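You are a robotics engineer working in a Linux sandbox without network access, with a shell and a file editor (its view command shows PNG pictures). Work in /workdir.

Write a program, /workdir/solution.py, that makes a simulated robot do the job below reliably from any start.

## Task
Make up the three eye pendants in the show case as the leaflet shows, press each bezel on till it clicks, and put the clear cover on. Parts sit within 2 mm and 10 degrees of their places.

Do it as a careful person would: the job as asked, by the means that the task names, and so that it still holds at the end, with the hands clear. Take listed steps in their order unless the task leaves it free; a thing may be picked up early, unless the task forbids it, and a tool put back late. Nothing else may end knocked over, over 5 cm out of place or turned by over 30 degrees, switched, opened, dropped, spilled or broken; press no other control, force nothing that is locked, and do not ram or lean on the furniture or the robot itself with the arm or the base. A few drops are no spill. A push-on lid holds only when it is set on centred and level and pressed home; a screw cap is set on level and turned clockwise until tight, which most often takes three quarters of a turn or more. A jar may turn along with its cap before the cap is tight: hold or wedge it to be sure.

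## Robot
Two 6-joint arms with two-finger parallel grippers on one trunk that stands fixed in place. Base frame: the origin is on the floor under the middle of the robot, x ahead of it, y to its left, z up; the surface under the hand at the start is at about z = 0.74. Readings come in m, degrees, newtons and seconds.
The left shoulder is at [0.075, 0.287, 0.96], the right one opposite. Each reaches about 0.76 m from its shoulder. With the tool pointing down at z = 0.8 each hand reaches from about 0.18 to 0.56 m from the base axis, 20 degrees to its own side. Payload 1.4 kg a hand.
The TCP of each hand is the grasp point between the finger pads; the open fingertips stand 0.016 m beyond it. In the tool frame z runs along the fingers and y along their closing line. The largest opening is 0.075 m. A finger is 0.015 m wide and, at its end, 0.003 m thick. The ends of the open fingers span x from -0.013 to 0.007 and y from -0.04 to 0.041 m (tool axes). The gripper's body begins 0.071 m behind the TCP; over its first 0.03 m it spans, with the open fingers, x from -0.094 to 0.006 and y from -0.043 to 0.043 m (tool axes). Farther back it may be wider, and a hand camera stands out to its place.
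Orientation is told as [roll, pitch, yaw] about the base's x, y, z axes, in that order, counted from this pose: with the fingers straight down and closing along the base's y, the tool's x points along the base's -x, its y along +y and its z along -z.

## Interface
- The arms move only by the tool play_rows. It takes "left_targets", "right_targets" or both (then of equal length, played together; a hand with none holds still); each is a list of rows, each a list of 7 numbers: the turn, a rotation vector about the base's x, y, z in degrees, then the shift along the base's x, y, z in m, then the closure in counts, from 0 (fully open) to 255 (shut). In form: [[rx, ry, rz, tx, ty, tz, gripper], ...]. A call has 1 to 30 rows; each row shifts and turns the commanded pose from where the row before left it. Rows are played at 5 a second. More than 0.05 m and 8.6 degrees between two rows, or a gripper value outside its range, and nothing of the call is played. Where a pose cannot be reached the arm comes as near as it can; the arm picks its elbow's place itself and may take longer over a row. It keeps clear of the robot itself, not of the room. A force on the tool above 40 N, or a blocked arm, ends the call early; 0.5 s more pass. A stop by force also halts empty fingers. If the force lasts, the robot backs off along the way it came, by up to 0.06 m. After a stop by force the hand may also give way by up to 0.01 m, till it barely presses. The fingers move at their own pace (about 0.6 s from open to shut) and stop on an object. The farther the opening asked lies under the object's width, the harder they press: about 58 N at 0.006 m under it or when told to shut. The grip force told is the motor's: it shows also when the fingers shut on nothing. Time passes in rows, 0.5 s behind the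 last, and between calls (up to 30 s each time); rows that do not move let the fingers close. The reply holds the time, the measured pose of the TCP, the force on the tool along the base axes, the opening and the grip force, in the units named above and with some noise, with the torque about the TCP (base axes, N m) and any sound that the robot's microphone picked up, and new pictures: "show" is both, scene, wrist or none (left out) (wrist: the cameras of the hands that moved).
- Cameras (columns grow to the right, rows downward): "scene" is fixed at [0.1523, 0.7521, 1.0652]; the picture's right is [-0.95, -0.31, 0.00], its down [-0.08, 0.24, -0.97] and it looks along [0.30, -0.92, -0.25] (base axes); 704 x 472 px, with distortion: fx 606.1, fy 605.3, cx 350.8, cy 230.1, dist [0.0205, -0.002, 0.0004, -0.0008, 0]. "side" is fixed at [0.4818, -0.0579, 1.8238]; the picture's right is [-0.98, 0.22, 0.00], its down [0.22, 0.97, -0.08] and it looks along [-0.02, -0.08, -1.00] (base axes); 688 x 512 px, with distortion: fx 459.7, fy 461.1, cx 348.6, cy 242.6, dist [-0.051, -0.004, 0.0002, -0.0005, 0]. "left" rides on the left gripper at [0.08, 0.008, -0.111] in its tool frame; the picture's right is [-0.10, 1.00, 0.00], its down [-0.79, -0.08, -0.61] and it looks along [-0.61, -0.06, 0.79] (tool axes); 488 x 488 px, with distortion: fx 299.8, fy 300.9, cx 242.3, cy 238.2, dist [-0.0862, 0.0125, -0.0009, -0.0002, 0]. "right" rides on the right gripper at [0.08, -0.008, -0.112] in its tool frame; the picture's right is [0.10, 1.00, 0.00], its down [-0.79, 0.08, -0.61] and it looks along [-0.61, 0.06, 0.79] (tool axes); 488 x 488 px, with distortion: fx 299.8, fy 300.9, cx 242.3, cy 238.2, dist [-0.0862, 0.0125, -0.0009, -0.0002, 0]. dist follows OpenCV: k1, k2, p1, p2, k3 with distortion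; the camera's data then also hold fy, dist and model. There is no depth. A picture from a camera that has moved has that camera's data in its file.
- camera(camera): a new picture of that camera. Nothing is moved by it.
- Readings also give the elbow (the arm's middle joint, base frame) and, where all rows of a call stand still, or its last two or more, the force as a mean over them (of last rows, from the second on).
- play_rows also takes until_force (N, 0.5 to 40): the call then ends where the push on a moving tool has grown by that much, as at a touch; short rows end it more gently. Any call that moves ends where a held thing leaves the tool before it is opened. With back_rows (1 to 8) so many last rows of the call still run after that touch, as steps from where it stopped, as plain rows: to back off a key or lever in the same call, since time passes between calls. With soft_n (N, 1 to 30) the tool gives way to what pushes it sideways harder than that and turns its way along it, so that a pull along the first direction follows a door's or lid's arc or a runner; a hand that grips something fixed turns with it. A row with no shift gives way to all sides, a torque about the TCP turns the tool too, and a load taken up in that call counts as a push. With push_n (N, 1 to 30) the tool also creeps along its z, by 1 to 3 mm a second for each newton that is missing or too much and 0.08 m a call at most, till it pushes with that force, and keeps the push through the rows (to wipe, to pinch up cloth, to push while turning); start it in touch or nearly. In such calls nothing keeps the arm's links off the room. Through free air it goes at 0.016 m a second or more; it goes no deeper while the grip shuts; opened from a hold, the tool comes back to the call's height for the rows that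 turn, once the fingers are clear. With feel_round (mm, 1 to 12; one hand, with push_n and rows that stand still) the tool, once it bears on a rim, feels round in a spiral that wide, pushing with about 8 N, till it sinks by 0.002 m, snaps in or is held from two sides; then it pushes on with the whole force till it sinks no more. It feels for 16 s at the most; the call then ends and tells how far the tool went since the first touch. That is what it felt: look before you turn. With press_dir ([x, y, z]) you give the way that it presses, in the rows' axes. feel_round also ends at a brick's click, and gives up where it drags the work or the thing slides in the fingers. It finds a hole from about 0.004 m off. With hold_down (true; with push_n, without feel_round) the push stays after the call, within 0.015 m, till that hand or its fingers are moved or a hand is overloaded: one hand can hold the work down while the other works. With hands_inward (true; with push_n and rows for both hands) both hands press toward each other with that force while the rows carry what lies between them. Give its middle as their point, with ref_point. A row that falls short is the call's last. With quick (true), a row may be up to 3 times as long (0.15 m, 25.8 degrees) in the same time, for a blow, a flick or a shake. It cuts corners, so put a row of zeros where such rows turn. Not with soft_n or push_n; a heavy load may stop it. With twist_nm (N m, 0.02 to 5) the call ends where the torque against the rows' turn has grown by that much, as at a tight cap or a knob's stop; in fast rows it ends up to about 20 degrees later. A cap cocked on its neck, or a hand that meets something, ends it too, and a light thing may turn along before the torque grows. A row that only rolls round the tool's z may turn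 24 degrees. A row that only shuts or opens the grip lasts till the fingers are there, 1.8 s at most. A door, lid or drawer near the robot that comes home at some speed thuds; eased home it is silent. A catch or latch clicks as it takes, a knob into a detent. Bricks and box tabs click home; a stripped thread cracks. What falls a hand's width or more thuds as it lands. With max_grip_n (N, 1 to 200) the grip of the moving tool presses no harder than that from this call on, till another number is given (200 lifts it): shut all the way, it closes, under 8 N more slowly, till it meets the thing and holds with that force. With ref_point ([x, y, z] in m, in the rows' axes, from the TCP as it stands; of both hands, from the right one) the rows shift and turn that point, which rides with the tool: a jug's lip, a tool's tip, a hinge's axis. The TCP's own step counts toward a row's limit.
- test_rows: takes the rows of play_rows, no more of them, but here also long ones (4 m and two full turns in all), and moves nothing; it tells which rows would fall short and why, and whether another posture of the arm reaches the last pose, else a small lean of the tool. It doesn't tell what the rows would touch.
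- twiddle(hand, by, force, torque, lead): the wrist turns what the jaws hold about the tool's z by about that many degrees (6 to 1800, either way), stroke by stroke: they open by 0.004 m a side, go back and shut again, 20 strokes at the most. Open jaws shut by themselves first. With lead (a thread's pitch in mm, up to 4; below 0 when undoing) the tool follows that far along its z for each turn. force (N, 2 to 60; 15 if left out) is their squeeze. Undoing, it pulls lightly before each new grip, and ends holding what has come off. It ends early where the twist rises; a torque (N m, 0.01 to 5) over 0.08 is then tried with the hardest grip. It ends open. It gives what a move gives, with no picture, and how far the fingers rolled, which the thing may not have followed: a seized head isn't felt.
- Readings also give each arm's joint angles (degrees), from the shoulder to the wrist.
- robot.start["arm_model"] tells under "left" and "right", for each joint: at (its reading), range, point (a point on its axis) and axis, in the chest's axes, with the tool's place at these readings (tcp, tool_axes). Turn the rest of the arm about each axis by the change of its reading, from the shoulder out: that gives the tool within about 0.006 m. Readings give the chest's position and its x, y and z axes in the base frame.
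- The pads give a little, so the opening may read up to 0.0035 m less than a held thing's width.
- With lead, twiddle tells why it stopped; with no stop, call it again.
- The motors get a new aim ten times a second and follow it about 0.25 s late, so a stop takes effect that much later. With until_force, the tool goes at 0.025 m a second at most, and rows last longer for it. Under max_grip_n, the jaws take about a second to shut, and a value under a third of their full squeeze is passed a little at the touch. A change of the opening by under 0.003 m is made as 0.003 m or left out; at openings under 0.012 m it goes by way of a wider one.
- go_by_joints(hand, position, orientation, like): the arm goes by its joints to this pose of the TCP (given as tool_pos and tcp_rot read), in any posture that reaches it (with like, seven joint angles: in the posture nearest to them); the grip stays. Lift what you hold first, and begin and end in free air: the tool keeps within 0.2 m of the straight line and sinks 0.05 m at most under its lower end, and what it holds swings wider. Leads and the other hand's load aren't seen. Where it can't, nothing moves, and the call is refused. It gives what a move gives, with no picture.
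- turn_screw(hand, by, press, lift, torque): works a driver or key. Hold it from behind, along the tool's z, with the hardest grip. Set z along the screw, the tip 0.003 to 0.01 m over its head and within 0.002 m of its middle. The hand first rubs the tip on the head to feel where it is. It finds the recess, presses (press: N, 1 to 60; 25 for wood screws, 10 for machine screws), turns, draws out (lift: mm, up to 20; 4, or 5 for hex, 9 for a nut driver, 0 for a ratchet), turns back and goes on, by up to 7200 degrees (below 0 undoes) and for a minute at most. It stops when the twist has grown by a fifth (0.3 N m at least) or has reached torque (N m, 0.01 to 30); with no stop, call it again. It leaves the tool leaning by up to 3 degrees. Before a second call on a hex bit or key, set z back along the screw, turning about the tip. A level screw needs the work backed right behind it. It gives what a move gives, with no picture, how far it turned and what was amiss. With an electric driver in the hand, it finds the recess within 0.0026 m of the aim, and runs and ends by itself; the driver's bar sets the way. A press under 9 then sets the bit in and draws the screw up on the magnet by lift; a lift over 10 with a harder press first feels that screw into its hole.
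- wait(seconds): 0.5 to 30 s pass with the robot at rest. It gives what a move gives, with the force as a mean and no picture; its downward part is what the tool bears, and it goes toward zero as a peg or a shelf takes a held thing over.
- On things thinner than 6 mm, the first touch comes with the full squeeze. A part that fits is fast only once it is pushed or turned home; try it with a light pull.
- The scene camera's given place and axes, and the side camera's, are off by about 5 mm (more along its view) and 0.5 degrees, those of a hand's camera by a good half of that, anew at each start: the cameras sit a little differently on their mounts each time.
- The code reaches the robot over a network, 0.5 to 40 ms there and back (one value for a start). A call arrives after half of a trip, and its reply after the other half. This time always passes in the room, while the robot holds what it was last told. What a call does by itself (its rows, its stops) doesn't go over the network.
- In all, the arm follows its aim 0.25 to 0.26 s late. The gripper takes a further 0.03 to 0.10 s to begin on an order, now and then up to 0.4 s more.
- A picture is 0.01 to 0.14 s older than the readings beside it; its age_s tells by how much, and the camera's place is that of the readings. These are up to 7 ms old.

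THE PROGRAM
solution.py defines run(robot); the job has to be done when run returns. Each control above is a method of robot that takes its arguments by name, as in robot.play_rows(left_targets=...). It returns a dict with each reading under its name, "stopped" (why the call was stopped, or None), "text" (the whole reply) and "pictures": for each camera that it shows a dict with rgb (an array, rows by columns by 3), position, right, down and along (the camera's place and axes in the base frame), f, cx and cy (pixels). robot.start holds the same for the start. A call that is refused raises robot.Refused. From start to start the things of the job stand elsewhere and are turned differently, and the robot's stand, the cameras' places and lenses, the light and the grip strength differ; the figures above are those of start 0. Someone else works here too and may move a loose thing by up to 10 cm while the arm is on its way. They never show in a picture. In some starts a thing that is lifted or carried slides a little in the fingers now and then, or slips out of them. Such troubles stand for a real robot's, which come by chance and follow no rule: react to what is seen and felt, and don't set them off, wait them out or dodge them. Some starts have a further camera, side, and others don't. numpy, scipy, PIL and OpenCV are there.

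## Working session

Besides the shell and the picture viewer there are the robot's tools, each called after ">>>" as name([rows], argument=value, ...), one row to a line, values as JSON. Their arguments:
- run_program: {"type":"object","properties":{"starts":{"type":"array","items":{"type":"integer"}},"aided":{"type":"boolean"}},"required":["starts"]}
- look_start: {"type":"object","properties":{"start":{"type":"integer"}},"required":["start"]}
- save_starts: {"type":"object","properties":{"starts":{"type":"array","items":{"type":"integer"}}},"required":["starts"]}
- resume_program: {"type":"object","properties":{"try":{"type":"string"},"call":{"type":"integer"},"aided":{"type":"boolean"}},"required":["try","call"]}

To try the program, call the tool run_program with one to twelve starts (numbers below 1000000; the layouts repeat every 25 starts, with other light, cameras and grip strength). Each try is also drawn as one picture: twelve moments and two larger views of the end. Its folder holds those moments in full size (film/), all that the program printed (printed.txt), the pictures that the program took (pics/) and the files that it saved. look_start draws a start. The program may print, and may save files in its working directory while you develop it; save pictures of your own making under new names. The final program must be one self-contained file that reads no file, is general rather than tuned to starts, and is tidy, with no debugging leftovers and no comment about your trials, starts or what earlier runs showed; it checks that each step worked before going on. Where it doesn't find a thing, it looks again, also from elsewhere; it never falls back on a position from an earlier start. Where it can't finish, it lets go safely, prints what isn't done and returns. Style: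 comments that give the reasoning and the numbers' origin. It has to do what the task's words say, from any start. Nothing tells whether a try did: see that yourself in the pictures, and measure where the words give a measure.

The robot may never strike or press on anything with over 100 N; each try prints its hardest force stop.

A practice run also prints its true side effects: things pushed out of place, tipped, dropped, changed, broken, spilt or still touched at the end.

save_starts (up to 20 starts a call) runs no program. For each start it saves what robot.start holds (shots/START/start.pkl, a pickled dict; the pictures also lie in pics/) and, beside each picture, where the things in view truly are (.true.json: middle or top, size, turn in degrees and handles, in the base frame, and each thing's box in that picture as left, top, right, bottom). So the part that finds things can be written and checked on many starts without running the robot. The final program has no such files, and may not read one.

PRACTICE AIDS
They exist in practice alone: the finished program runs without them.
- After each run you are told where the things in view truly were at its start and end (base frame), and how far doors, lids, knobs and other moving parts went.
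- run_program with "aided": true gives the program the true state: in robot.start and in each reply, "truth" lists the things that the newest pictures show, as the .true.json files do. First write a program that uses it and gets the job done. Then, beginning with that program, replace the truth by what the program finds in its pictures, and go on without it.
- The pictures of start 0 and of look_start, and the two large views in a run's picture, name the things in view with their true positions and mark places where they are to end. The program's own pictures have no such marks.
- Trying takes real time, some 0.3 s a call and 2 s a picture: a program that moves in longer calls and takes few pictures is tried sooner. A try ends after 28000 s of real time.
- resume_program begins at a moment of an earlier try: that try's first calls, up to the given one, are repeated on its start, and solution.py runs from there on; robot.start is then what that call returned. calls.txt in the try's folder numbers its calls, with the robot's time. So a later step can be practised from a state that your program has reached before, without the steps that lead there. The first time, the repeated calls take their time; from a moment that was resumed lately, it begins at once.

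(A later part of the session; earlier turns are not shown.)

```bash
cd /workdir && ls && wc -l src/*.py
```

```text
an1.py
an2.py
an3.py
an4.py
an5.py
an7.py
build.py
casebundle.py
casefit.py
casetool.py
data.py
dev.py
dev_log.py
e1.py
e10.py
e11.py
e12.py
e2.py
e3.py
e4.py
e5.py
e6.py
e7.py
e8.py
e9.py
ed.py
explib.py
kin.py
lay.py
lay2.py
mock.py
o.sh
pics
pm.py
pv.py
reach.py
runs
sheet.py
shots
solution.py
src
start0
t1.py
t10.py
t11.py
t12.py
t13.py
t14.py
t15.py
t16.py
t17.py
t18.py
t19.py
t2.py
t20.py
t21.py
t22.py
t23.py
t24.py
t25.py
t26.py
t27.py
t28.py
t29.py
t3.py
t30.py
t31.py
t32.py
t33.py
t34.py
t35.py
t36.py
t37.py
t38.py
t39.py
t4.py
t40.py
t41.py
t42.py
t43.py
t44.py
t45.py
t46.py
t47.py
t48.py
t49.py
t5.py
t50.py
t51.py
t52.py
t53.py
t54.py
t55.py
t6.py
t7.py
t8.py
t9.py
tmp
vis.py
why.py
   131 src/a_base.py
   187 src/b_arm.py
   309 src/c_view.py
    94 src/d_case.py
   381 src/e_parts.py
   251 src/f_plan.py
   610 src/g_job.py
  1963 total
```

```bash
cd /workdir && cat src/a_base.py src/b_arm.py
```

```text
"""Make up three eye pendants in the show case and put its cover on."""
import functools

import cv2
import numpy as np
from scipy import ndimage
from scipy.spatial.transform import Rotation

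MM, DEG = 0.001, np.pi / 180
TABLE = 0.74
X, Y, Z = np.eye(3)


class Trouble(Exception):
    """A step did not come off; the message says what was seen or felt."""


class Lost(Trouble):
    """A thing was looked for from all round, in vain."""


# ---------------------------------------------------------------- geometry

def turn(axis, angle):
    """Rotation matrix about a unit axis; a stack of them for an array of angles."""
    cross = np.cross(np.eye(3), axis)
    angle = np.asarray(angle, float)[..., None, None]
    return np.eye(3) + np.sin(angle) * cross + (1 - np.cos(angle)) * (cross @ cross)


def frame(axes=np.eye(3), origin=(0, 0, 0)):
    """A 4 x 4 pose, or a stack of poses."""
    axes, origin = np.asarray(axes), np.asarray(origin)
    pose = np.zeros(np.broadcast_shapes(axes.shape[:-2], origin.shape[:-1]) + (4, 4))
    pose[..., :3, :3], pose[..., :3, 3], pose[..., 3, 3] = axes, origin, 1
    return pose


def small(twist):
    """The pose that turns by twist[:3] and shifts by twist[3:]."""
    return frame(cv2.Rodrigues(np.array(twist[:3], float))[0], twist[3:])


def twist_of(pose):
    return np.r_[Rotation.from_matrix(pose[:3, :3]).as_rotvec(), pose[:3, 3]]


def carry(pose, points):
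    return np.asarray(points) @ pose[:3, :3].T + pose[:3, 3]


def wrap(angle, period=2 * np.pi):
    return (angle + period / 2) % period - period / 2


def heading(vector):
    return np.arctan2(vector[..., 1], vector[..., 0])


def level(angle):
    """The level unit vector with this heading."""
    return np.stack([np.cos(angle), np.sin(angle), np.zeros_like(angle)], -1)


def hand_axes(yaw, lean):
    """Tool axes with a level closing line and the fingers leaning out along the heading yaw."""
    return turn(Z, yaw) @ turn(Y, np.pi - np.asarray(lean))


inv, norm = np.linalg.inv, np.linalg.norm

# ---------------------------------------------------------------- the arm's links

# Link lengths and ranges are those of robot.start["arm_model"].
SHOULDER = np.array([0.06, 0.3, 0.9598])
JOINT_AXES = [Z, Y, Y, Y, X, Z]
LINKS = np.array([[0.02, 0, 0], [0, 0, 0.264], [-0.0602, 0, 0.245], [0, 0, 0.074],
                  [0, 0, 0], [0.044, 0, 0.1662]])
# The ranges are cut short by the few degrees that friction and a press add to a motor's aim.
LOWEST = np.array([-100, -30, 27, -78, -75, -110]) * DEG
HIGHEST = np.array([100, 110, 165, 82, 75, 110]) * DEG


def link_frames(side, q):
    """The frame behind each of the six joints, and the tool's."""
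    axes, origin, frames = np.eye(3), SHOULDER * [1, side, 1], []
    for axis, angle, link in zip(JOINT_AXES, q, LINKS):
        axes = axes @ turn(axis, angle)
        frames.append(frame(axes, origin))
        origin = origin + axes @ link
    return frames + [frame(axes, origin)]


def tool_pose(side, q):
    return link_frames(side, q)[-1]


def jacobian(side, q, point=(0, 0, 0)):
    """Turn and shift of a point of the tool for a unit turn of each joint (base axes)."""
    *frames, tool = link_frames(side, q)
    axes = np.array([f[:3, :3] @ axis for f, axis in zip(frames, JOINT_AXES)])
    levers = carry(tool, point) - np.array([f[:3, 3] for f in frames])
    return np.vstack([axes.T, np.cross(axes, levers).T])


def solve_joints(side, pose):
    """Joint angles for a tool pose or a stack of them.

    A pose too far away gives the nearest one, with the elbow just outside its range.
    """
    axes = pose[..., :3, :3]
    wrist = pose[..., :3, 3] - axes @ LINKS[5] - SHOULDER * [1, side, 1]
    swing = heading(wrist)
    axes = turn(Z, -swing) @ axes
    tilt = -np.arcsin(np.clip(axes[..., 1, 2], -1, 1))
    pitch = np.arctan2(axes[..., 0, 2], axes[..., 2, 2]) % (2 * np.pi)
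    roll = heading((turn(X, -tilt) @ turn(Y, -pitch) @ axes)[..., 0])
    out = norm(wrist[..., :2], axis=-1) - LINKS[0, 0] - LINKS[3, 2] * np.sin(pitch)
    up = wrist[..., 2] - LINKS[3, 2] * np.cos(pitch)
    upper, fore = LINKS[1, 2], norm(LINKS[2])
    cosine = (out**2 + up**2 - upper**2 - fore**2) / (2 * upper * fore)
    bend = np.arccos(np.clip(cosine, -1, np.cos(13 * DEG)))
    lift = np.arctan2(out, up) - np.arctan2(fore * np.sin(bend), upper + fore * np.cos(bend))
    elbow = bend + np.arctan2(-LINKS[2, 0], LINKS[2, 2])
    return np.stack([swing, lift, elbow, pitch - lift - elbow, tilt, roll], -1)


def in_range(q):
    return ((q >= LOWEST) & (q <= HIGHEST)).all(-1)


# ---------------------------------------------------------------- moving an arm

# A joint comes to rest short of its aim by about this much, whichever way it went.
FRICTION = np.array([0.35, 0.9, 0.45, 0.4, 0.42, 0.45]) * DEG
# Torque for a radian between aim and joint, from pressing the fingertips on the table.
STIFFNESS = np.array([80, 76, 80, 19, 15, 12.])
WIDEST = 0.075
# The fingertips' corner on the camera's side (tool frame): their lowest point when they lean out.
TIP = np.array([0.006, 0, 0.016])


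def hand_outline(opening):
    """Points on the outside of the fingers, the gripper's body and the camera (tool frame)."""
    points = []
    for up in np.array([0, 4, 9, 16, 25, 36, 50, 67]) * MM:
        # A finger is a wedge: 10 mm by 3 mm at its end, and wider on the side away from the camera.
        for x in np.linspace(TIP[0], -0.004 - 0.95 * up - 6 * up**2, 3 + int(up / 0.012)):
            for y in (opening / 2, opening / 2 + 0.003 + 0.3 * up):
                points += [(x, y, TIP[2] - up), (x, -y, TIP[2] - up)]
    for x, z in ((0.097, -0.098), (0.111, -0.116), (0.063, -0.124)):
        points += [(x, y, z) for y in (-0.03, -0.01, 0.01, 0.03)]
    return np.array(points)


def span(poses):
    """The least and the greatest y of the wrist, the gripper's body and the camera, each taken as a ball."""
    middles, radii = np.array([-LINKS[5], (-0.044, 0, -0.1), (0.095, 0, -0.112)]), [0.07, 0.066, 0.035]
    across = poses[..., 1, :3] @ middles.T + poses[..., 1, 3:]
    return (across - radii).min(-1), (across + radii).max(-1)


class Arm:
    """One arm, steered joint by joint.

    Friction holds each joint anywhere within a band round its aim. So the aims are kept as joint
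    angles, each is set beyond its goal by the friction, and the rows are worked out from them.
    """

    def __init__(self, robot, name):
        self.robot, self.name = robot, name
        self.side = 1 if name == "left" else -1
        self.closure = 0
        self.read(robot.start)
        self.aim = self.q.copy()
        self.sag = np.zeros(6)      # middle of the friction band, learnt from each move's end
        # The hand's range of y. It ends 3 cm short of the other, parked hand, and on the right at a wall,
        # which is taken to be close by till pictures tell more.
        self.lane = [-0.22, np.inf] if self.side > 0 else [-0.39, 0.22]
        self.snaps = 0              # how many the microphone has heard
        self.true_pose = lambda q: tool_pose(self.side, q)      # the Rig puts a better one here

    def read(self, reply):
        """Take in a reply. Joint angles and tool pose are both rounded; together they are finer."""
        def told(what):
            return np.array(reply[f"{self.name}_{what}"], float)

        mirror = np.where([1, 0, 0, 0, 1, 1], -self.side, 1)
        q = (np.delete(told("joint angles"), 2) - [0, 0, 0, 0, 90, 0]) * DEG * mirror
        axes = Rotation.from_euler("xyz", told("tcp_rot"), degrees=True).as_matrix() @ turn(Y, np.pi)
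        own = tool_pose(self.side, q)
        miss = np.r_[twist_of(frame(axes) @ inv(own))[:3], told("tool_pos") - own[:3, 3]]
        weight = 1 / np.repeat([0.06 * DEG, 0.1 * MM, 0.035 * DEG], [3, 3, 6])
        system = np.vstack([jacobian(self.side, q), np.eye(6)]) * weight[:, None]
        self.q = q + np.linalg.lstsq(system, np.r_[miss, np.zeros(6)] * weight, rcond=None)[0]
        self.force, self.moment = told("wrist_force"), told("moment")
        self.opening, self.squeeze = float(told("gripper_width")), float(told("grasp_force"))

    def rows_to(self, aim):
        """Rows that take the aim there on a straight line in joint space, within a row's limits."""
        for count in range(1, 200):
            poses = [tool_pose(self.side, q) for q in np.linspace(self.aim, aim, count + 1)]
            rows = np.array([[*twist_of(b @ inv(a))[:3] / DEG, *(b - a)[:3, 3], self.closure]
                             for a, b in zip(poses, poses[1:])])
            if norm(rows[:, :3], axis=1).max() < 8 and norm(rows[:, 3:6], axis=1).max() < 0.04:
                break
        self.aim = np.array(aim)
        return rows.tolist()

    def play(self, aims, **options):
        rows = [row for aim in aims for row in self.rows_to(aim)]
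        for first in range(0, len(rows), 30):
            reply = self.robot.play_rows(**{f"{self.name}_targets": rows[first:first + 30]}, **options)
            self.read(reply)
            self.snaps += any(word in str(reply.get("heard")) for word in ("snap", "click"))
            if reply["stopped"] or "out of reach" in reply["text"]:
                # The rest of the rows is lost, so the aim is taken from what the motors bear.
                load = jacobian(self.side, self.q).T @ np.r_[self.moment, self.force]
                self.aim, self.sag = self.q - load / STIFFNESS, np.zeros(6)
                raise Trouble(f"the {self.name} arm was stopped: {reply['stopped'] or 'out of reach'}")

    def follow(self, path, learn=0.6):
        """Go through these joint angles, and rest in the middle of the friction band.

        This share of the miss at the end corrects the band's middle; it is 0 where the hand touches something.
        """
        path = np.array([self.q, *path])
        way = np.clip(np.diff(path, axis=0) / (0.3 * DEG), -1, 1)
        aims = path[1:] + self.sag + way * FRICTION
        self.play([*aims, aims[-1], path[-1] + self.sag])
        self.sag += learn * np.clip(path[-1] - self.q, -DEG, DEG) * np.abs(way[-1])

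    def raised(self, q, height):
        """The posture with the tool this much higher, or the nearest that the joints allow."""
        return self.shifted(q, height * Z)

    def shifted(self, q, shift):
        pose = frame(origin=shift) @ tool_pose(self.side, q)
        return np.clip(solve_joints(self.side, pose), LOWEST, HIGHEST)

    def lowest(self, q):
        return carry(self.true_pose(q), hand_outline(self.opening))[:, 2].min()

    def drawn_in(self, q):
        """The posture with the fingertips near enough to swing clear of the leaflets at the back."""
        out = (carry(self.true_pose(q), TIP) - SHOULDER * [1, self.side, 1]) * [1, 1, 0]
        return self.shifted(q, out * min(0, 0.58 / norm(out) - 1))

    def upward(self, q, floor):
        """A path straight up from a posture till all of the hand is above the floor."""
        short = floor - self.lowest(q)
        steps = int(np.ceil(short / 0.02))
        return [self.raised(q, short * (k + 1) / steps) for k in range(steps)]

    def travel(self, goal, floor=TABLE + 0.075):
        """Up, across and down to a posture. The default floor clears the cover's knob by 2 cm."""
        up, down = self.upward(self.q, floor), self.upward(goal, floor)
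        corners = [(up or [self.q])[-1], (down or [goal])[-1]]
        if abs(goal[0] - self.q[0]) > 8 * DEG:
            corners[1:1] = map(self.drawn_in, corners)
        across = [q for a, b in zip(corners, corners[1:]) if np.abs(b - a).max() > 1e-6
                  for q in np.linspace(a, b, int(np.abs(b - a).max() / (6 * DEG)) + 2)[1:]]
        for q in across[:-1]:
            while self.lowest(q) < floor - 0.008:
                q[1] -= 0.5 * DEG
            while span(self.true_pose(q))[0] < self.lane[0] - 0.004:
                q[0] += 0.5 * DEG
        path = [*up, *across, *down[-2::-1]]
        self.follow(path + [goal] if down or not path else path)

    def rise(self, height):
        """Straight up, slowly at first."""
        self.follow([self.raised(self.q, share * height) for share in (0.2, 0.5, 1)])

    def posture(self, bearing, reach, height, lean):
        """Joint angles with the tool this far out; a positive bearing is toward the other arm."""
        yaw = -self.side * bearing
        origin = SHOULDER * [1, self.side, 0] + reach * level(yaw) + height * Z
        return np.clip(solve_joints(self.side, frame(hand_axes(yaw, lean), origin)), LOWEST, HIGHEST)

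    def park(self):
        """Out of the other arm's way."""
        self.travel(self.posture(0, 0.26, 0.97, 0))

    def lever(self, q):
        """How far the fingertips sink for a radian of the shoulder joint."""
        return -jacobian(self.side, q, TIP)[5, 1]

    def sink(self, depth):
        """Lower the hand by the shoulder joint alone: the others stick, and so add no scatter."""
        aim = self.aim.copy()
        aim[1] = self.q[1] + self.sag[1] + FRICTION[1] + depth / self.lever(self.q)
        self.play([*np.linspace(self.aim, aim, 4)[1:], aim])

    def tip_height(self):
        return carry(self.true_pose(self.q), TIP)[2]

    def land(self, depth):
        """Sink by about this much and on till the fingertips rest on something."""
        self.sink(depth + 2 * MM)
        for _ in range(4):
            before = self.tip_height()
            self.sink(5 * MM)
            if before - self.tip_height() < 1.2 * MM:
                return
        raise Trouble("the fingers found nothing to rest on")

    def push(self, force, point=TIP, rows=3):
        """Bear on something with this force at this point of the tool; no force relaxes the arm."""
        wind = jacobian(self.side, self.q, point)[3:].T @ force / STIFFNESS
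        aim = self.q + self.sag + wind + np.clip(wind, -FRICTION, FRICTION)
        self.play([*np.linspace(self.aim, aim, rows + 1)[1:], aim])

    def grip(self, opening, force=None):
        self.closure = int(round(np.clip(255 * (1 - opening / WIDEST), 0, 255)))
        self.play([self.aim], **({"max_grip_n": force} if force else {}))
```

```bash
cd /workdir && cat src/c_view.py src/d_case.py
```

```text
# ---------------------------------------------------------------- where the hands truly are

class Rig:
    """Kalman filter for what the readings do not show, and for the place of the case.

    For each arm it holds the joints' zero errors, their give under the arm's own weight and the
    camera's shift on its mount. Pictures of the case and of the fingertips correct them.
    """
    ZERO, GIVE, MOUNT = slice(0, 6), slice(6, 12), slice(12, 18)
    # Sizes of these errors, from fitting them to some hundred pictures of the case.
    USUAL_GIVE = np.array([0, 0.07, 0, 0.55, 1.2, 0]) * DEG
    SPREAD = np.r_[np.array([0.8, 1.5, 1.4, 1.4, 1.9, 2.7, 0, 0.05, 0.1, 0.2, 0.9, 0]) * DEG,
                   [0.3 * DEG] * 3, [4 * MM] * 3]
    PLAY = 0.14 * DEG
    # Rough masses of the links behind joints 2 to 6, and their middles in the links' frames.
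    MASSES = [(1.3, (0, 0, 0.13)), (1.0, (-0.03, 0, 0.12)), (0.45, (0, 0, 0.05)),
              (0.4, (0, 0, 0)), (0.7, (0.004, 0, 0.066))]

    def __init__(self, robot, arms):
        self.state = np.r_[np.tile(np.r_[np.zeros(6), self.USUAL_GIVE, np.zeros(6)], 2), np.zeros(3)]
        self.doubt = np.diag(np.r_[self.SPREAD, self.SPREAD, np.zeros(3)] ** 2)
        self.mounts = {}
        self.contents = []      # hulls of what lies in the case, in its frame
        for arm in arms:
            arm.true_pose = functools.partial(self.tool, arm)
            picture = robot.start["pictures"][arm.name]
            axes = Rotation.from_matrix(np.array([picture[k] for k in ("right", "down", "along")]).T)
            self.mounts[arm] = inv(tool_pose(arm.side, arm.q)) @ frame(axes.as_matrix(), picture["position"])

    def own(self, arm):
        return self.state[:18] if arm.side > 0 else self.state[18:36]

    def error(self, arm, q):
        """How far each joint truly is from its reading."""
        frames = link_frames(arm.side, q)[:6]
        middles = np.array([carry(f, middle) for f, (_, middle) in zip(frames[1:], self.MASSES)])
        weights = np.outer([mass for mass, _ in self.MASSES], -9.81 * Z)
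        moments = np.cumsum(np.cross(middles, weights)[::-1], 0)[::-1]
        moments -= np.cross([f[:3, 3] for f in frames[1:]], np.cumsum(weights[::-1], 0)[::-1])
        torque = np.r_[0, [m @ f[:3, :3] @ axis for m, f, axis in zip(moments, frames[1:], JOINT_AXES[1:])]]
        return self.own(arm)[self.ZERO] + self.own(arm)[self.GIVE] * torque

    def tool(self, arm, q=None):
        q = arm.q if q is None else q
        return tool_pose(arm.side, q + self.error(arm, q))

    def joints(self, arm, pose):
        """The readings at which the tool truly has this pose."""
        q = solve_joints(arm.side, pose)
        return q - self.error(arm, q - self.error(arm, q))

    def mount(self, arm):
        return self.mounts[arm] @ small(self.own(arm)[self.MOUNT])

    def camera(self, arm, q):
        return self.tool(arm, q) @ self.mount(arm)

    @property
    def case(self):
        """The case's frame: on the table under its middle, x along it, the rings' gaps toward +y."""
        x, y, yaw = self.state[36:]
        return frame(turn(Z, yaw), (x, y, TABLE))

    def put_case(self, pose):
        """Start afresh on the case, at about this pose."""
        self.state[36:] = *pose[:2, 3], heading(pose[:3, 0])
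        self.doubt[36:], self.doubt[:, 36:] = 0, 0
        self.loosen_case(0.05, 15 * DEG)

    def loosen_case(self, shift, twist):
        self.doubt[36:, 36:] += np.diag(np.square([shift, shift, twist]))

    def slope(self, miss):
        """Derivative of miss() by the state."""
        base, columns = miss(), []
        for k in range(len(self.state)):
            self.state[k] += 1e-6
            columns.append((miss() - base) / 1e-6)
            self.state[k] -= 1e-6
        return np.array(columns).T

    def surprise(self, miss, noise):
        """How far a measurement lies from what is expected, in standard deviations."""
        slope, off = self.slope(miss), miss()
        return np.sqrt(off @ inv(slope @ self.doubt @ slope.T + noise) @ off)

    def learn(self, miss, noise):
        """Take in a measurement: miss() is zero but for noise of this covariance."""
        before = self.state.copy()
        for _ in range(2):
            slope = self.slope(miss)
            gain = self.doubt @ slope.T @ inv(slope @ self.doubt @ slope.T + noise)
            self.state = before - gain @ (miss() + slope @ (before - self.state))
        self.doubt -= gain @ slope @ self.doubt

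    def touch(self, arm, height):
        """The fingertips rest on something at this height."""
        measurement = (lambda: np.array([arm.tip_height() - height])), np.eye(1) * (1.2 * MM) ** 2
        if self.surprise(*measurement) < 4:
            self.learn(*measurement)

    def play(self, arm, q, pose):
        """Covariance that the joints' play gives to a pose seen from the hand, in that pose's axes."""
        effect = np.kron(np.eye(2), pose[:3, :3].T) @ jacobian(
            arm.side, q, (inv(self.tool(arm, q)) @ pose)[:3, 3])
        return effect @ effect.T * self.PLAY**2


# ---------------------------------------------------------------- pictures

TABLE_COLOUR = np.array([0.8, 0.9, 1.0], np.float32)


class View:
    """A picture of a hand's camera, scaled so that the blue-grey table has TABLE_COLOUR."""

    def __init__(self, rig, arm, picture):
        self.rig, self.arm, self.q, self.opening = rig, arm, arm.q.copy(), arm.opening
        self.focal = np.array([picture["f"], picture.get("fy", picture["f"])])
        self.centre = np.array([picture["cx"], picture["cy"]])
        self.dist = np.array(picture.get("dist", np.zeros(5)), float)
        rgb = picture["rgb"].astype(np.float32)
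        self.size = np.array(rgb.shape[1::-1])
        self.hand = self.hand_mask()
        # The table is the bluest large thing in sight.
        colours = cv2.blur(rgb, (5, 5))[~self.hand][::7]
        colours = colours[colours[:, 2] > 0.5 * np.percentile(colours[:, 2], 90)]
        blueness = np.log((colours[:, 2] + 1) / (colours[:, 0] + 1))
        table = np.median(colours[blueness > np.percentile(blueness, 93) - 0.15], 0)
        self.image = rgb * (TABLE_COLOUR / np.maximum(table, 1))
        # Colour limits lie round the colours measured in many lights.
        red, green, blue = np.moveaxis(np.maximum(cv2.GaussianBlur(self.image, None, 0.6), 0.004), -1, 0)
        blueness = np.log(blue / red)
        around = cv2.medianBlur(np.uint8(np.clip(blueness + 0.5, 0, 1)[::4, ::4] * 255), 41) / 255 - 0.5
        grey = (blueness > -0.3) & (red > 0.3)
        self.has = {
            "table": (blueness > -0.08) & (blueness < 0.6) & (green < 1.1 * blue) & (blue > 0.3),
            "red": (red > 2.4 * green + 0.02) & (red > 1.8 * blue),
            "gold": (green > 0.62 * red) & (green < 0.92 * red) & (blue < 0.36 * red) & (red > 0.2),
            "grey": grey,
            "silver": grey & (cv2.resize(around, rgb.shape[1::-1]) - blueness > 0.08),
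            "black": (np.maximum(red, blue) < 0.25) & (red < 2 * blue + 0.03),
            "green": (green > 1.15 * red) & (green > 1.15 * blue) & (green > 0.1),
            "blue": (blue > 1.75 * red) & (blue > 0.2),
            "orange": (green > 0.35 * red) & (green < 0.76 * red) & (blue < 0.32 * red) & (red > 0.25)}

    @property
    def pose(self):
        return self.rig.camera(self.arm, self.q)

    def pixels(self, points):
        """Pixels of points in the camera's frame."""
        flat = np.clip(points[..., :2] / np.maximum(points[..., 2:], 1e-3), -1.4, 1.4)
        x, y, r2 = flat[..., 0], flat[..., 1], (flat**2).sum(-1)
        k1, k2, p1, p2, k3 = self.dist
        bulge = 1 + r2 * (k1 + r2 * (k2 + r2 * k3))
        return np.stack([x * bulge + 2 * p1 * x * y + p2 * (r2 + 2 * x * x),
                         y * bulge + p1 * (r2 + 2 * y * y) + 2 * p2 * x * y], -1) * self.focal + self.centre

    def sample(self, pixels, image=None):
        return cv2.remap(self.image if image is None else image, np.float32(pixels), None,
                         cv2.INTER_CUBIC, borderMode=cv2.BORDER_REPLICATE)

    def share(self, pixels, mask):
        """A mask's value at these pixels, from 0 to 1; 0 where the picture does not show them."""
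        return cv2.remap(np.float32(mask & ~self.hand), np.float32(pixels), None, cv2.INTER_LINEAR)

    def shows(self, pixels, hidden=None):
        """Whether these pixels are in the picture and not hidden (by the hand, if no mask is given)."""
        at = np.clip(np.round(pixels).astype(int), 0, self.size - 1)
        hidden = self.hand if hidden is None else hidden
        return ((pixels > 2) & (pixels < self.size - 3)).all(-1) & ~hidden[at[..., 1], at[..., 0]]

    def covered(self, shapes, margin):
        """Mask of these convex shapes (each a set of points in the camera's frame), widened by pixels."""
        mask = np.zeros(self.size[::-1], np.uint8)
        for points in shapes:
            cv2.fillConvexPoly(mask, cv2.convexHull(np.round(self.pixels(points)).astype(np.int32)), 1)
        return cv2.dilate(mask, np.ones((2 * margin + 1,) * 2)) > 0

    def hand_mask(self):
        fingers = hand_outline(self.opening + 1e-4)
        fingers = fingers[fingers[:, 0] < 0.01]
        body = [(x, y, z) for x in (-0.094, 0.008) for y in (-0.075, 0.075) for z in (-0.052, -0.11)]
        shapes = (fingers[fingers[:, 1] < 0], fingers[fingers[:, 1] > 0], body)
        return self.covered([carry(inv(self.rig.mount(self.arm)), shape) for shape in shapes], 2)

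    def from_above(self, plane, shape, step):
        """Pixels of a grid on this plane's x and y, with the plane's origin in its middle."""
        rows, columns = [(np.arange(count) - count // 2) * step for count in shape]
        seen = inv(self.pose) @ plane
        return np.float32(self.pixels(
            seen[:3, 3] + rows[:, None, None] * seen[:3, 0] + columns[:, None] * seen[:3, 1]))

    def find_edges(self, pixels, normals, colours, reach):
        """The strongest edge within reach pixels of each point, across its line, and its strength.

        A row of colours weighs red, green and blue to something that rises along the normal;
        a row of zeros stands for any change.
        """
        steps = np.arange(-reach - 1.5, reach + 1.6, 0.5)
        line = pixels[:, None] + steps[:, None] * normals[:, None]
        beside = normals[:, None, ::-1] * [1, -1]
        profile = (self.sample(line - beside) + self.sample(line) + self.sample(line + beside)) / 3
        change, steps = profile[:, 4:] - profile[:, :-4], steps[2:-2]
        rise = np.where(colours.any(1)[:, None], (change * colours[:, None]).sum(-1), norm(change, axis=-1))
        peaks = (rise[:, 1:-1] >= rise[:, :-2]) & (rise[:, 1:-1] >= rise[:, 2:])
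        best = np.argmax(peaks * rise[:, 1:-1] * np.exp(-0.7 * (steps[1:-1] / reach) ** 2), 1)
        each = np.arange(len(best))
        before, top, after = (rise[each, best + k] for k in range(3))
        finer = np.clip((before - after) / np.minimum(2 * (before - 2 * top + after), -1e-6), -1, 1)
        return pixels + (steps[best + 1] + 0.5 * finer)[:, None] * normals, top * peaks[each, best]


class Fit:
    """A model's edges fitted to a view, starting from a pose (base frame) with this covariance.

    edges(eye) gives points, their lines' directions and colour weights in the model's frame, as seen
    from eye. The search narrows through reaches (pixels). Results: pose, info (inverse covariance
    from the picture alone), count of points in sight, and share of those that lie on an edge.
    """
    # Neighbouring points err alike, so each counts as less sure than its 0.25 pixel of scatter.
    NOISE = 1.0

    def __init__(self, view, edges, pose, doubt, reaches, hidden=None, faint=0.035):
        camera = view.pose
        start = seen = inv(camera) @ pose
        prior = inv(doubt + 1e-12 * np.eye(6))
        for reach in reaches:
            points, lines, colours = edges(inv(seen)[:3, 3])
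            pixels = view.pixels(carry(seen, points))
            motion = (view.pixels(carry(seen, points + 1e-5 * np.eye(3)[:, None])) - pixels) / 1e-5
            along = np.einsum("kni,nk->ni", motion, lines)
            normals = along[:, ::-1] * [-1, 1] / (norm(along, axis=1)[:, None] + 1e-12)
            hits, strength = view.find_edges(pixels, normals, colours, reach)
            sight = view.shows(pixels, hidden)
            used = sight & view.shows(hits, hidden) & (strength > faint)
            across = np.einsum("kni,ni->nk", motion, normals)
            slope = np.hstack([np.cross(points, across), across])
            miss = offset = ((hits - pixels) * normals).sum(1)
            strayed = prior @ twist_of(inv(start) @ seen)
            for _ in range(5):
                weight = used / (1 + (miss / (0.25 * reach)) ** 2) / self.NOISE**2
                self.info = slope.T @ (slope * weight[:, None])
                step = np.linalg.solve(self.info + prior, slope.T @ (weight * offset) - strayed)
                miss = offset - slope @ step
            seen = seen @ small(step)
        self.pose, self.seen = camera @ seen, seen
        self.count = sight.sum()
        self.share = (used & (np.abs(miss) < 0.8)).sum() / max(self.count, 1)
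        self.trace = pixels, used, miss, sight  #DBG


def spread(tilt, twist, across, up):
    """Covariance of a pose whose z stands upright."""
    return np.diag(np.square([tilt, tilt, twist, across, across, up]))


def outline(circles, angles, eye, side):
    """Points and directions of the outline that circles (radius, height) round z have from eye.

    side is 1 for the outline of a body and -1 for that of a hole through it.
    """
    circles, out = np.asarray(circles), level(angles)
    points = out[:, None] * circles[:, :1] + Z * circles[:, 1:]
    rays = points - eye
    best = np.argmax(side * np.arctan2((rays * out[:, None]).sum(-1), -rays[..., 2]), 1)
    return points[np.arange(len(angles)), best], level(angles + np.pi / 2)


def box_sides(half, counts):
    """Points along a level rectangle, their lines' directions and the outward normals."""
    parts = []
    for k, out in enumerate(level(np.arange(4) * np.pi / 2)):
        line = np.cross(Z, out)
        offsets = np.linspace(-1, 1, counts[1 - k % 2]) * (half[1 - k % 2] - 0.004)
        points = out * half[k % 2] + np.outer(offsets, line)
        parts.append(np.stack(np.broadcast_arrays(points, line, out)))
    return np.concatenate(parts, 1)


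def box_corners(half, low, high):
    return np.array([(x * half[0], y * half[1], z) for x in (-1, 1) for y in (-1, 1) for z in (low, high)])


def find_fingertips(rig, arm, views):
    """Correct the camera's mount by the open fingertips, which are dark in every view."""
    brightest = np.percentile([view.image.mean(2) for view in views], 70, axis=0).astype(np.float32)
    # The corner that shows stands 2.4 mm short of where the finger touches.
    tips = TIP - 2.4 * MM * Z + np.outer([-1, 1], Y) * (views[0].opening / 2 + 1.5 * MM)

    def expected():
        return views[0].pixels(carry(inv(rig.mount(arm)), tips))

    found = []
    for corner in expected() - 35:
        grid = np.stack(np.meshgrid(*np.arange(280)[None] / 4 + corner[:, None]), -1)
        patch = views[0].sample(grid, brightest)
        dark = patch < (np.percentile(patch, 2) + np.median(patch[:40])) / 2
        _, labels = cv2.connectedComponents(dark.astype(np.uint8))
        if not dark[-1].any():
            raise Trouble(f"the {arm.name} camera does not show the fingertips")
        rows, columns = np.nonzero(labels == np.argmax(np.bincount(labels[-1][dark[-1]])))
        found.append(corner + np.array([columns[rows < rows.min() + 10].mean(), rows.min()]) / 4)
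    rig.learn(lambda: (expected() - found).ravel(), np.eye(4) * 0.3**2)
    for view in views:
        view.hand = view.hand_mask()


# ---------------------------------------------------------------- the case

# Measured in pictures: a wooden base, a red pad on it, and on that three brass rings with a gap.
BASE_HALF, BASE_TOP = np.array([96, 43]) * MM, 17.3 * MM
PAD_HALF, PAD_TOP = np.array([87, 32.8]) * MM, 26 * MM
RING_TOP = 30 * MM
RING = np.array([(24.6, 26), (24.6, 30), (20.7, 30), (20, 29.2), (20, 26)]) * MM
SEATS = np.array([(x, -3, 26) for x in (-56.5, 0, 56.5)]) * MM


def case_edges(view, pose):
    """The case's edges for Fit, with colour weights suited to this picture."""
    # Red less a multiple of green is high on the pad and low on brass, whether lit or shaded.
    spokes = SEATS[:, None, None] + 4 * MM * Z + (level(np.linspace(120, 420, 30) * DEG)[:, None]
                                                   * np.linspace(16, 29, 14)[:, None] * MM)
    pixels = view.pixels(carry(inv(view.pose) @ pose, spokes.reshape(90, 14, 3)))
    colours = view.sample(pixels)
    green = colours[..., 1] * (view.shows(pixels) & (colours[..., 0] > 1.2 * colours[..., 2]))
    brass = colours[np.arange(90), green.argmax(1)][green.max(1) >= np.percentile(green.max(1), 60)]
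    ratio = np.clip(np.median(brass[:, 0] / (brass[:, 1] + 0.01)), 0.9, 1.6)
    into_pad, out_of_pad, onto_table = np.array([(0.6, -ratio, 0), (-0.45, ratio, 0), (0, 0, 0.5)])

    def edges(eye):
        parts = []
        for seat in SEATS * [1, 1, 0]:
            for side in (1, -1):
                points, lines = outline(RING, np.linspace(118, 422, 40) * DEG, eye - seat, side)
                parts.append((points + seat, lines, np.tile(side * into_pad, (len(points), 1))))
        for half, low, high, colour in ((PAD_HALF, BASE_TOP, PAD_TOP, out_of_pad),
                                        (BASE_HALF, 0, BASE_TOP, onto_table)):
            points, lines, out = box_sides(half, (24, 10))
            facing = ((eye - points) * out).sum(1) > 0
            points = points + np.outer(np.where(facing, low, high), Z)
            # The pad hides the base's far edges from a low eye; the base's foot is lost in its shadow.
            sight = points + (eye - points) * (PAD_TOP - BASE_TOP) / (eye[2] - BASE_TOP)
            keep = (half is PAD_HALF) | ~facing & (np.abs(sight[:, :2]) > PAD_HALF + 2 * MM).any(1)
            parts.append((points[keep], lines[keep], np.tile(colour, (keep.sum(), 1))))
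        return [np.vstack(column) for column in zip(*parts)]

    return edges


def red_patches(view):
    """Pose and area of each large red patch, taken to lie at the height of the pad."""
    step, plane = 2 * MM, frame(origin=(*view.pose[:2, 3], TABLE + PAD_TOP))
    red = np.uint8(view.share(view.from_above(plane, (450, 450), step), view.has["red"]) > 0.5)
    red = cv2.morphologyEx(red, cv2.MORPH_CLOSE, np.ones((11, 11)))
    for contour in cv2.findContours(red, cv2.RETR_EXTERNAL, cv2.CHAIN_APPROX_NONE)[0]:
        if cv2.contourArea(contour) * step**2 > PAD_HALF.prod():
            (column, row), (wide, high), angle = cv2.minAreaRect(contour)
            yaw = (90 if wide > high else 0) * DEG - angle * DEG
            yield plane @ frame(turn(Z, yaw), ((row - 225) * step, (column - 225) * step, -PAD_TOP))


def fit_case(view, pose, doubt, wide):
    """A good fit of the case, starting from this pose, or None."""
    for reaches in [(16, 12, 9, 7, 5)] * wide + [(5, 4, 3, 2, 2)]:
        contents = [carry(inv(view.pose) @ pose, shape) for shape in view.rig.contents]
        fit = Fit(view, case_edges(view, pose), pose, doubt, reaches, view.hand | view.covered(contents, 1))
        pose = fit.pose
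    return fit if fit.share > 0.7 and fit.count > (110 if wide else 50) else None


def spot_case(views):
    """The best fit of the case in these views, with no idea of where it is: (view, fit) or None."""
    fits = [(view, fit_case(view, patch @ frame(turn(Z, flip)), spread(4 * DEG, 8 * DEG, 0.015, 0.01), True))
            for view in views for patch in red_patches(view) for flip in (0, np.pi)]
    return max(((view, fit) for view, fit in fits if fit and fit.pose[2, 2] > 0.95),
               key=lambda pair: pair[1].share ** 3 * pair[1].count, default=None)


def learn_case(view, fit):
    rig = view.rig
    noise = (inv(fit.info + 1e-6 * np.eye(6)) + spread(0.25 * DEG, 0.1 * DEG, 0.3 * MM, 0.3 * MM)
             + rig.play(view.arm, view.q, fit.pose))
    measurement = (lambda: twist_of(inv(view.pose @ fit.seen) @ rig.case)), noise
    dbg("   case", fit.share, fit.count, "surprise", rig.surprise(*measurement), measurement[0]() * np.repeat([1 / DEG, 1e3], 3))  #DBG
    if rig.surprise(*measurement) > 5.5:
        rig.put_case(fit.pose)      # no error of the arm explains that: the case has been moved
    rig.learn(*measurement)


def follow_case(view):
    """Fit the case where it is thought to be, else anywhere in the view, and learn from that."""
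    rig, expected = view.rig, inv(view.pose) @ view.rig.case
    slope = rig.slope(lambda: twist_of(inv(view.pose @ expected) @ rig.case))
    doubt = (slope @ rig.doubt @ slope.T + rig.play(view.arm, view.q, rig.case)
             + spread(0.2 * DEG, 0.2 * DEG, MM, 0.5 * MM))
    fit = fit_case(view, rig.case, doubt, False) or fit_case(view, rig.case, 9 * doubt, True)
    if not fit:
        _, fit = spot_case([view]) or (None, None)
    if fit:
        learn_case(view, fit)
    return fit
```

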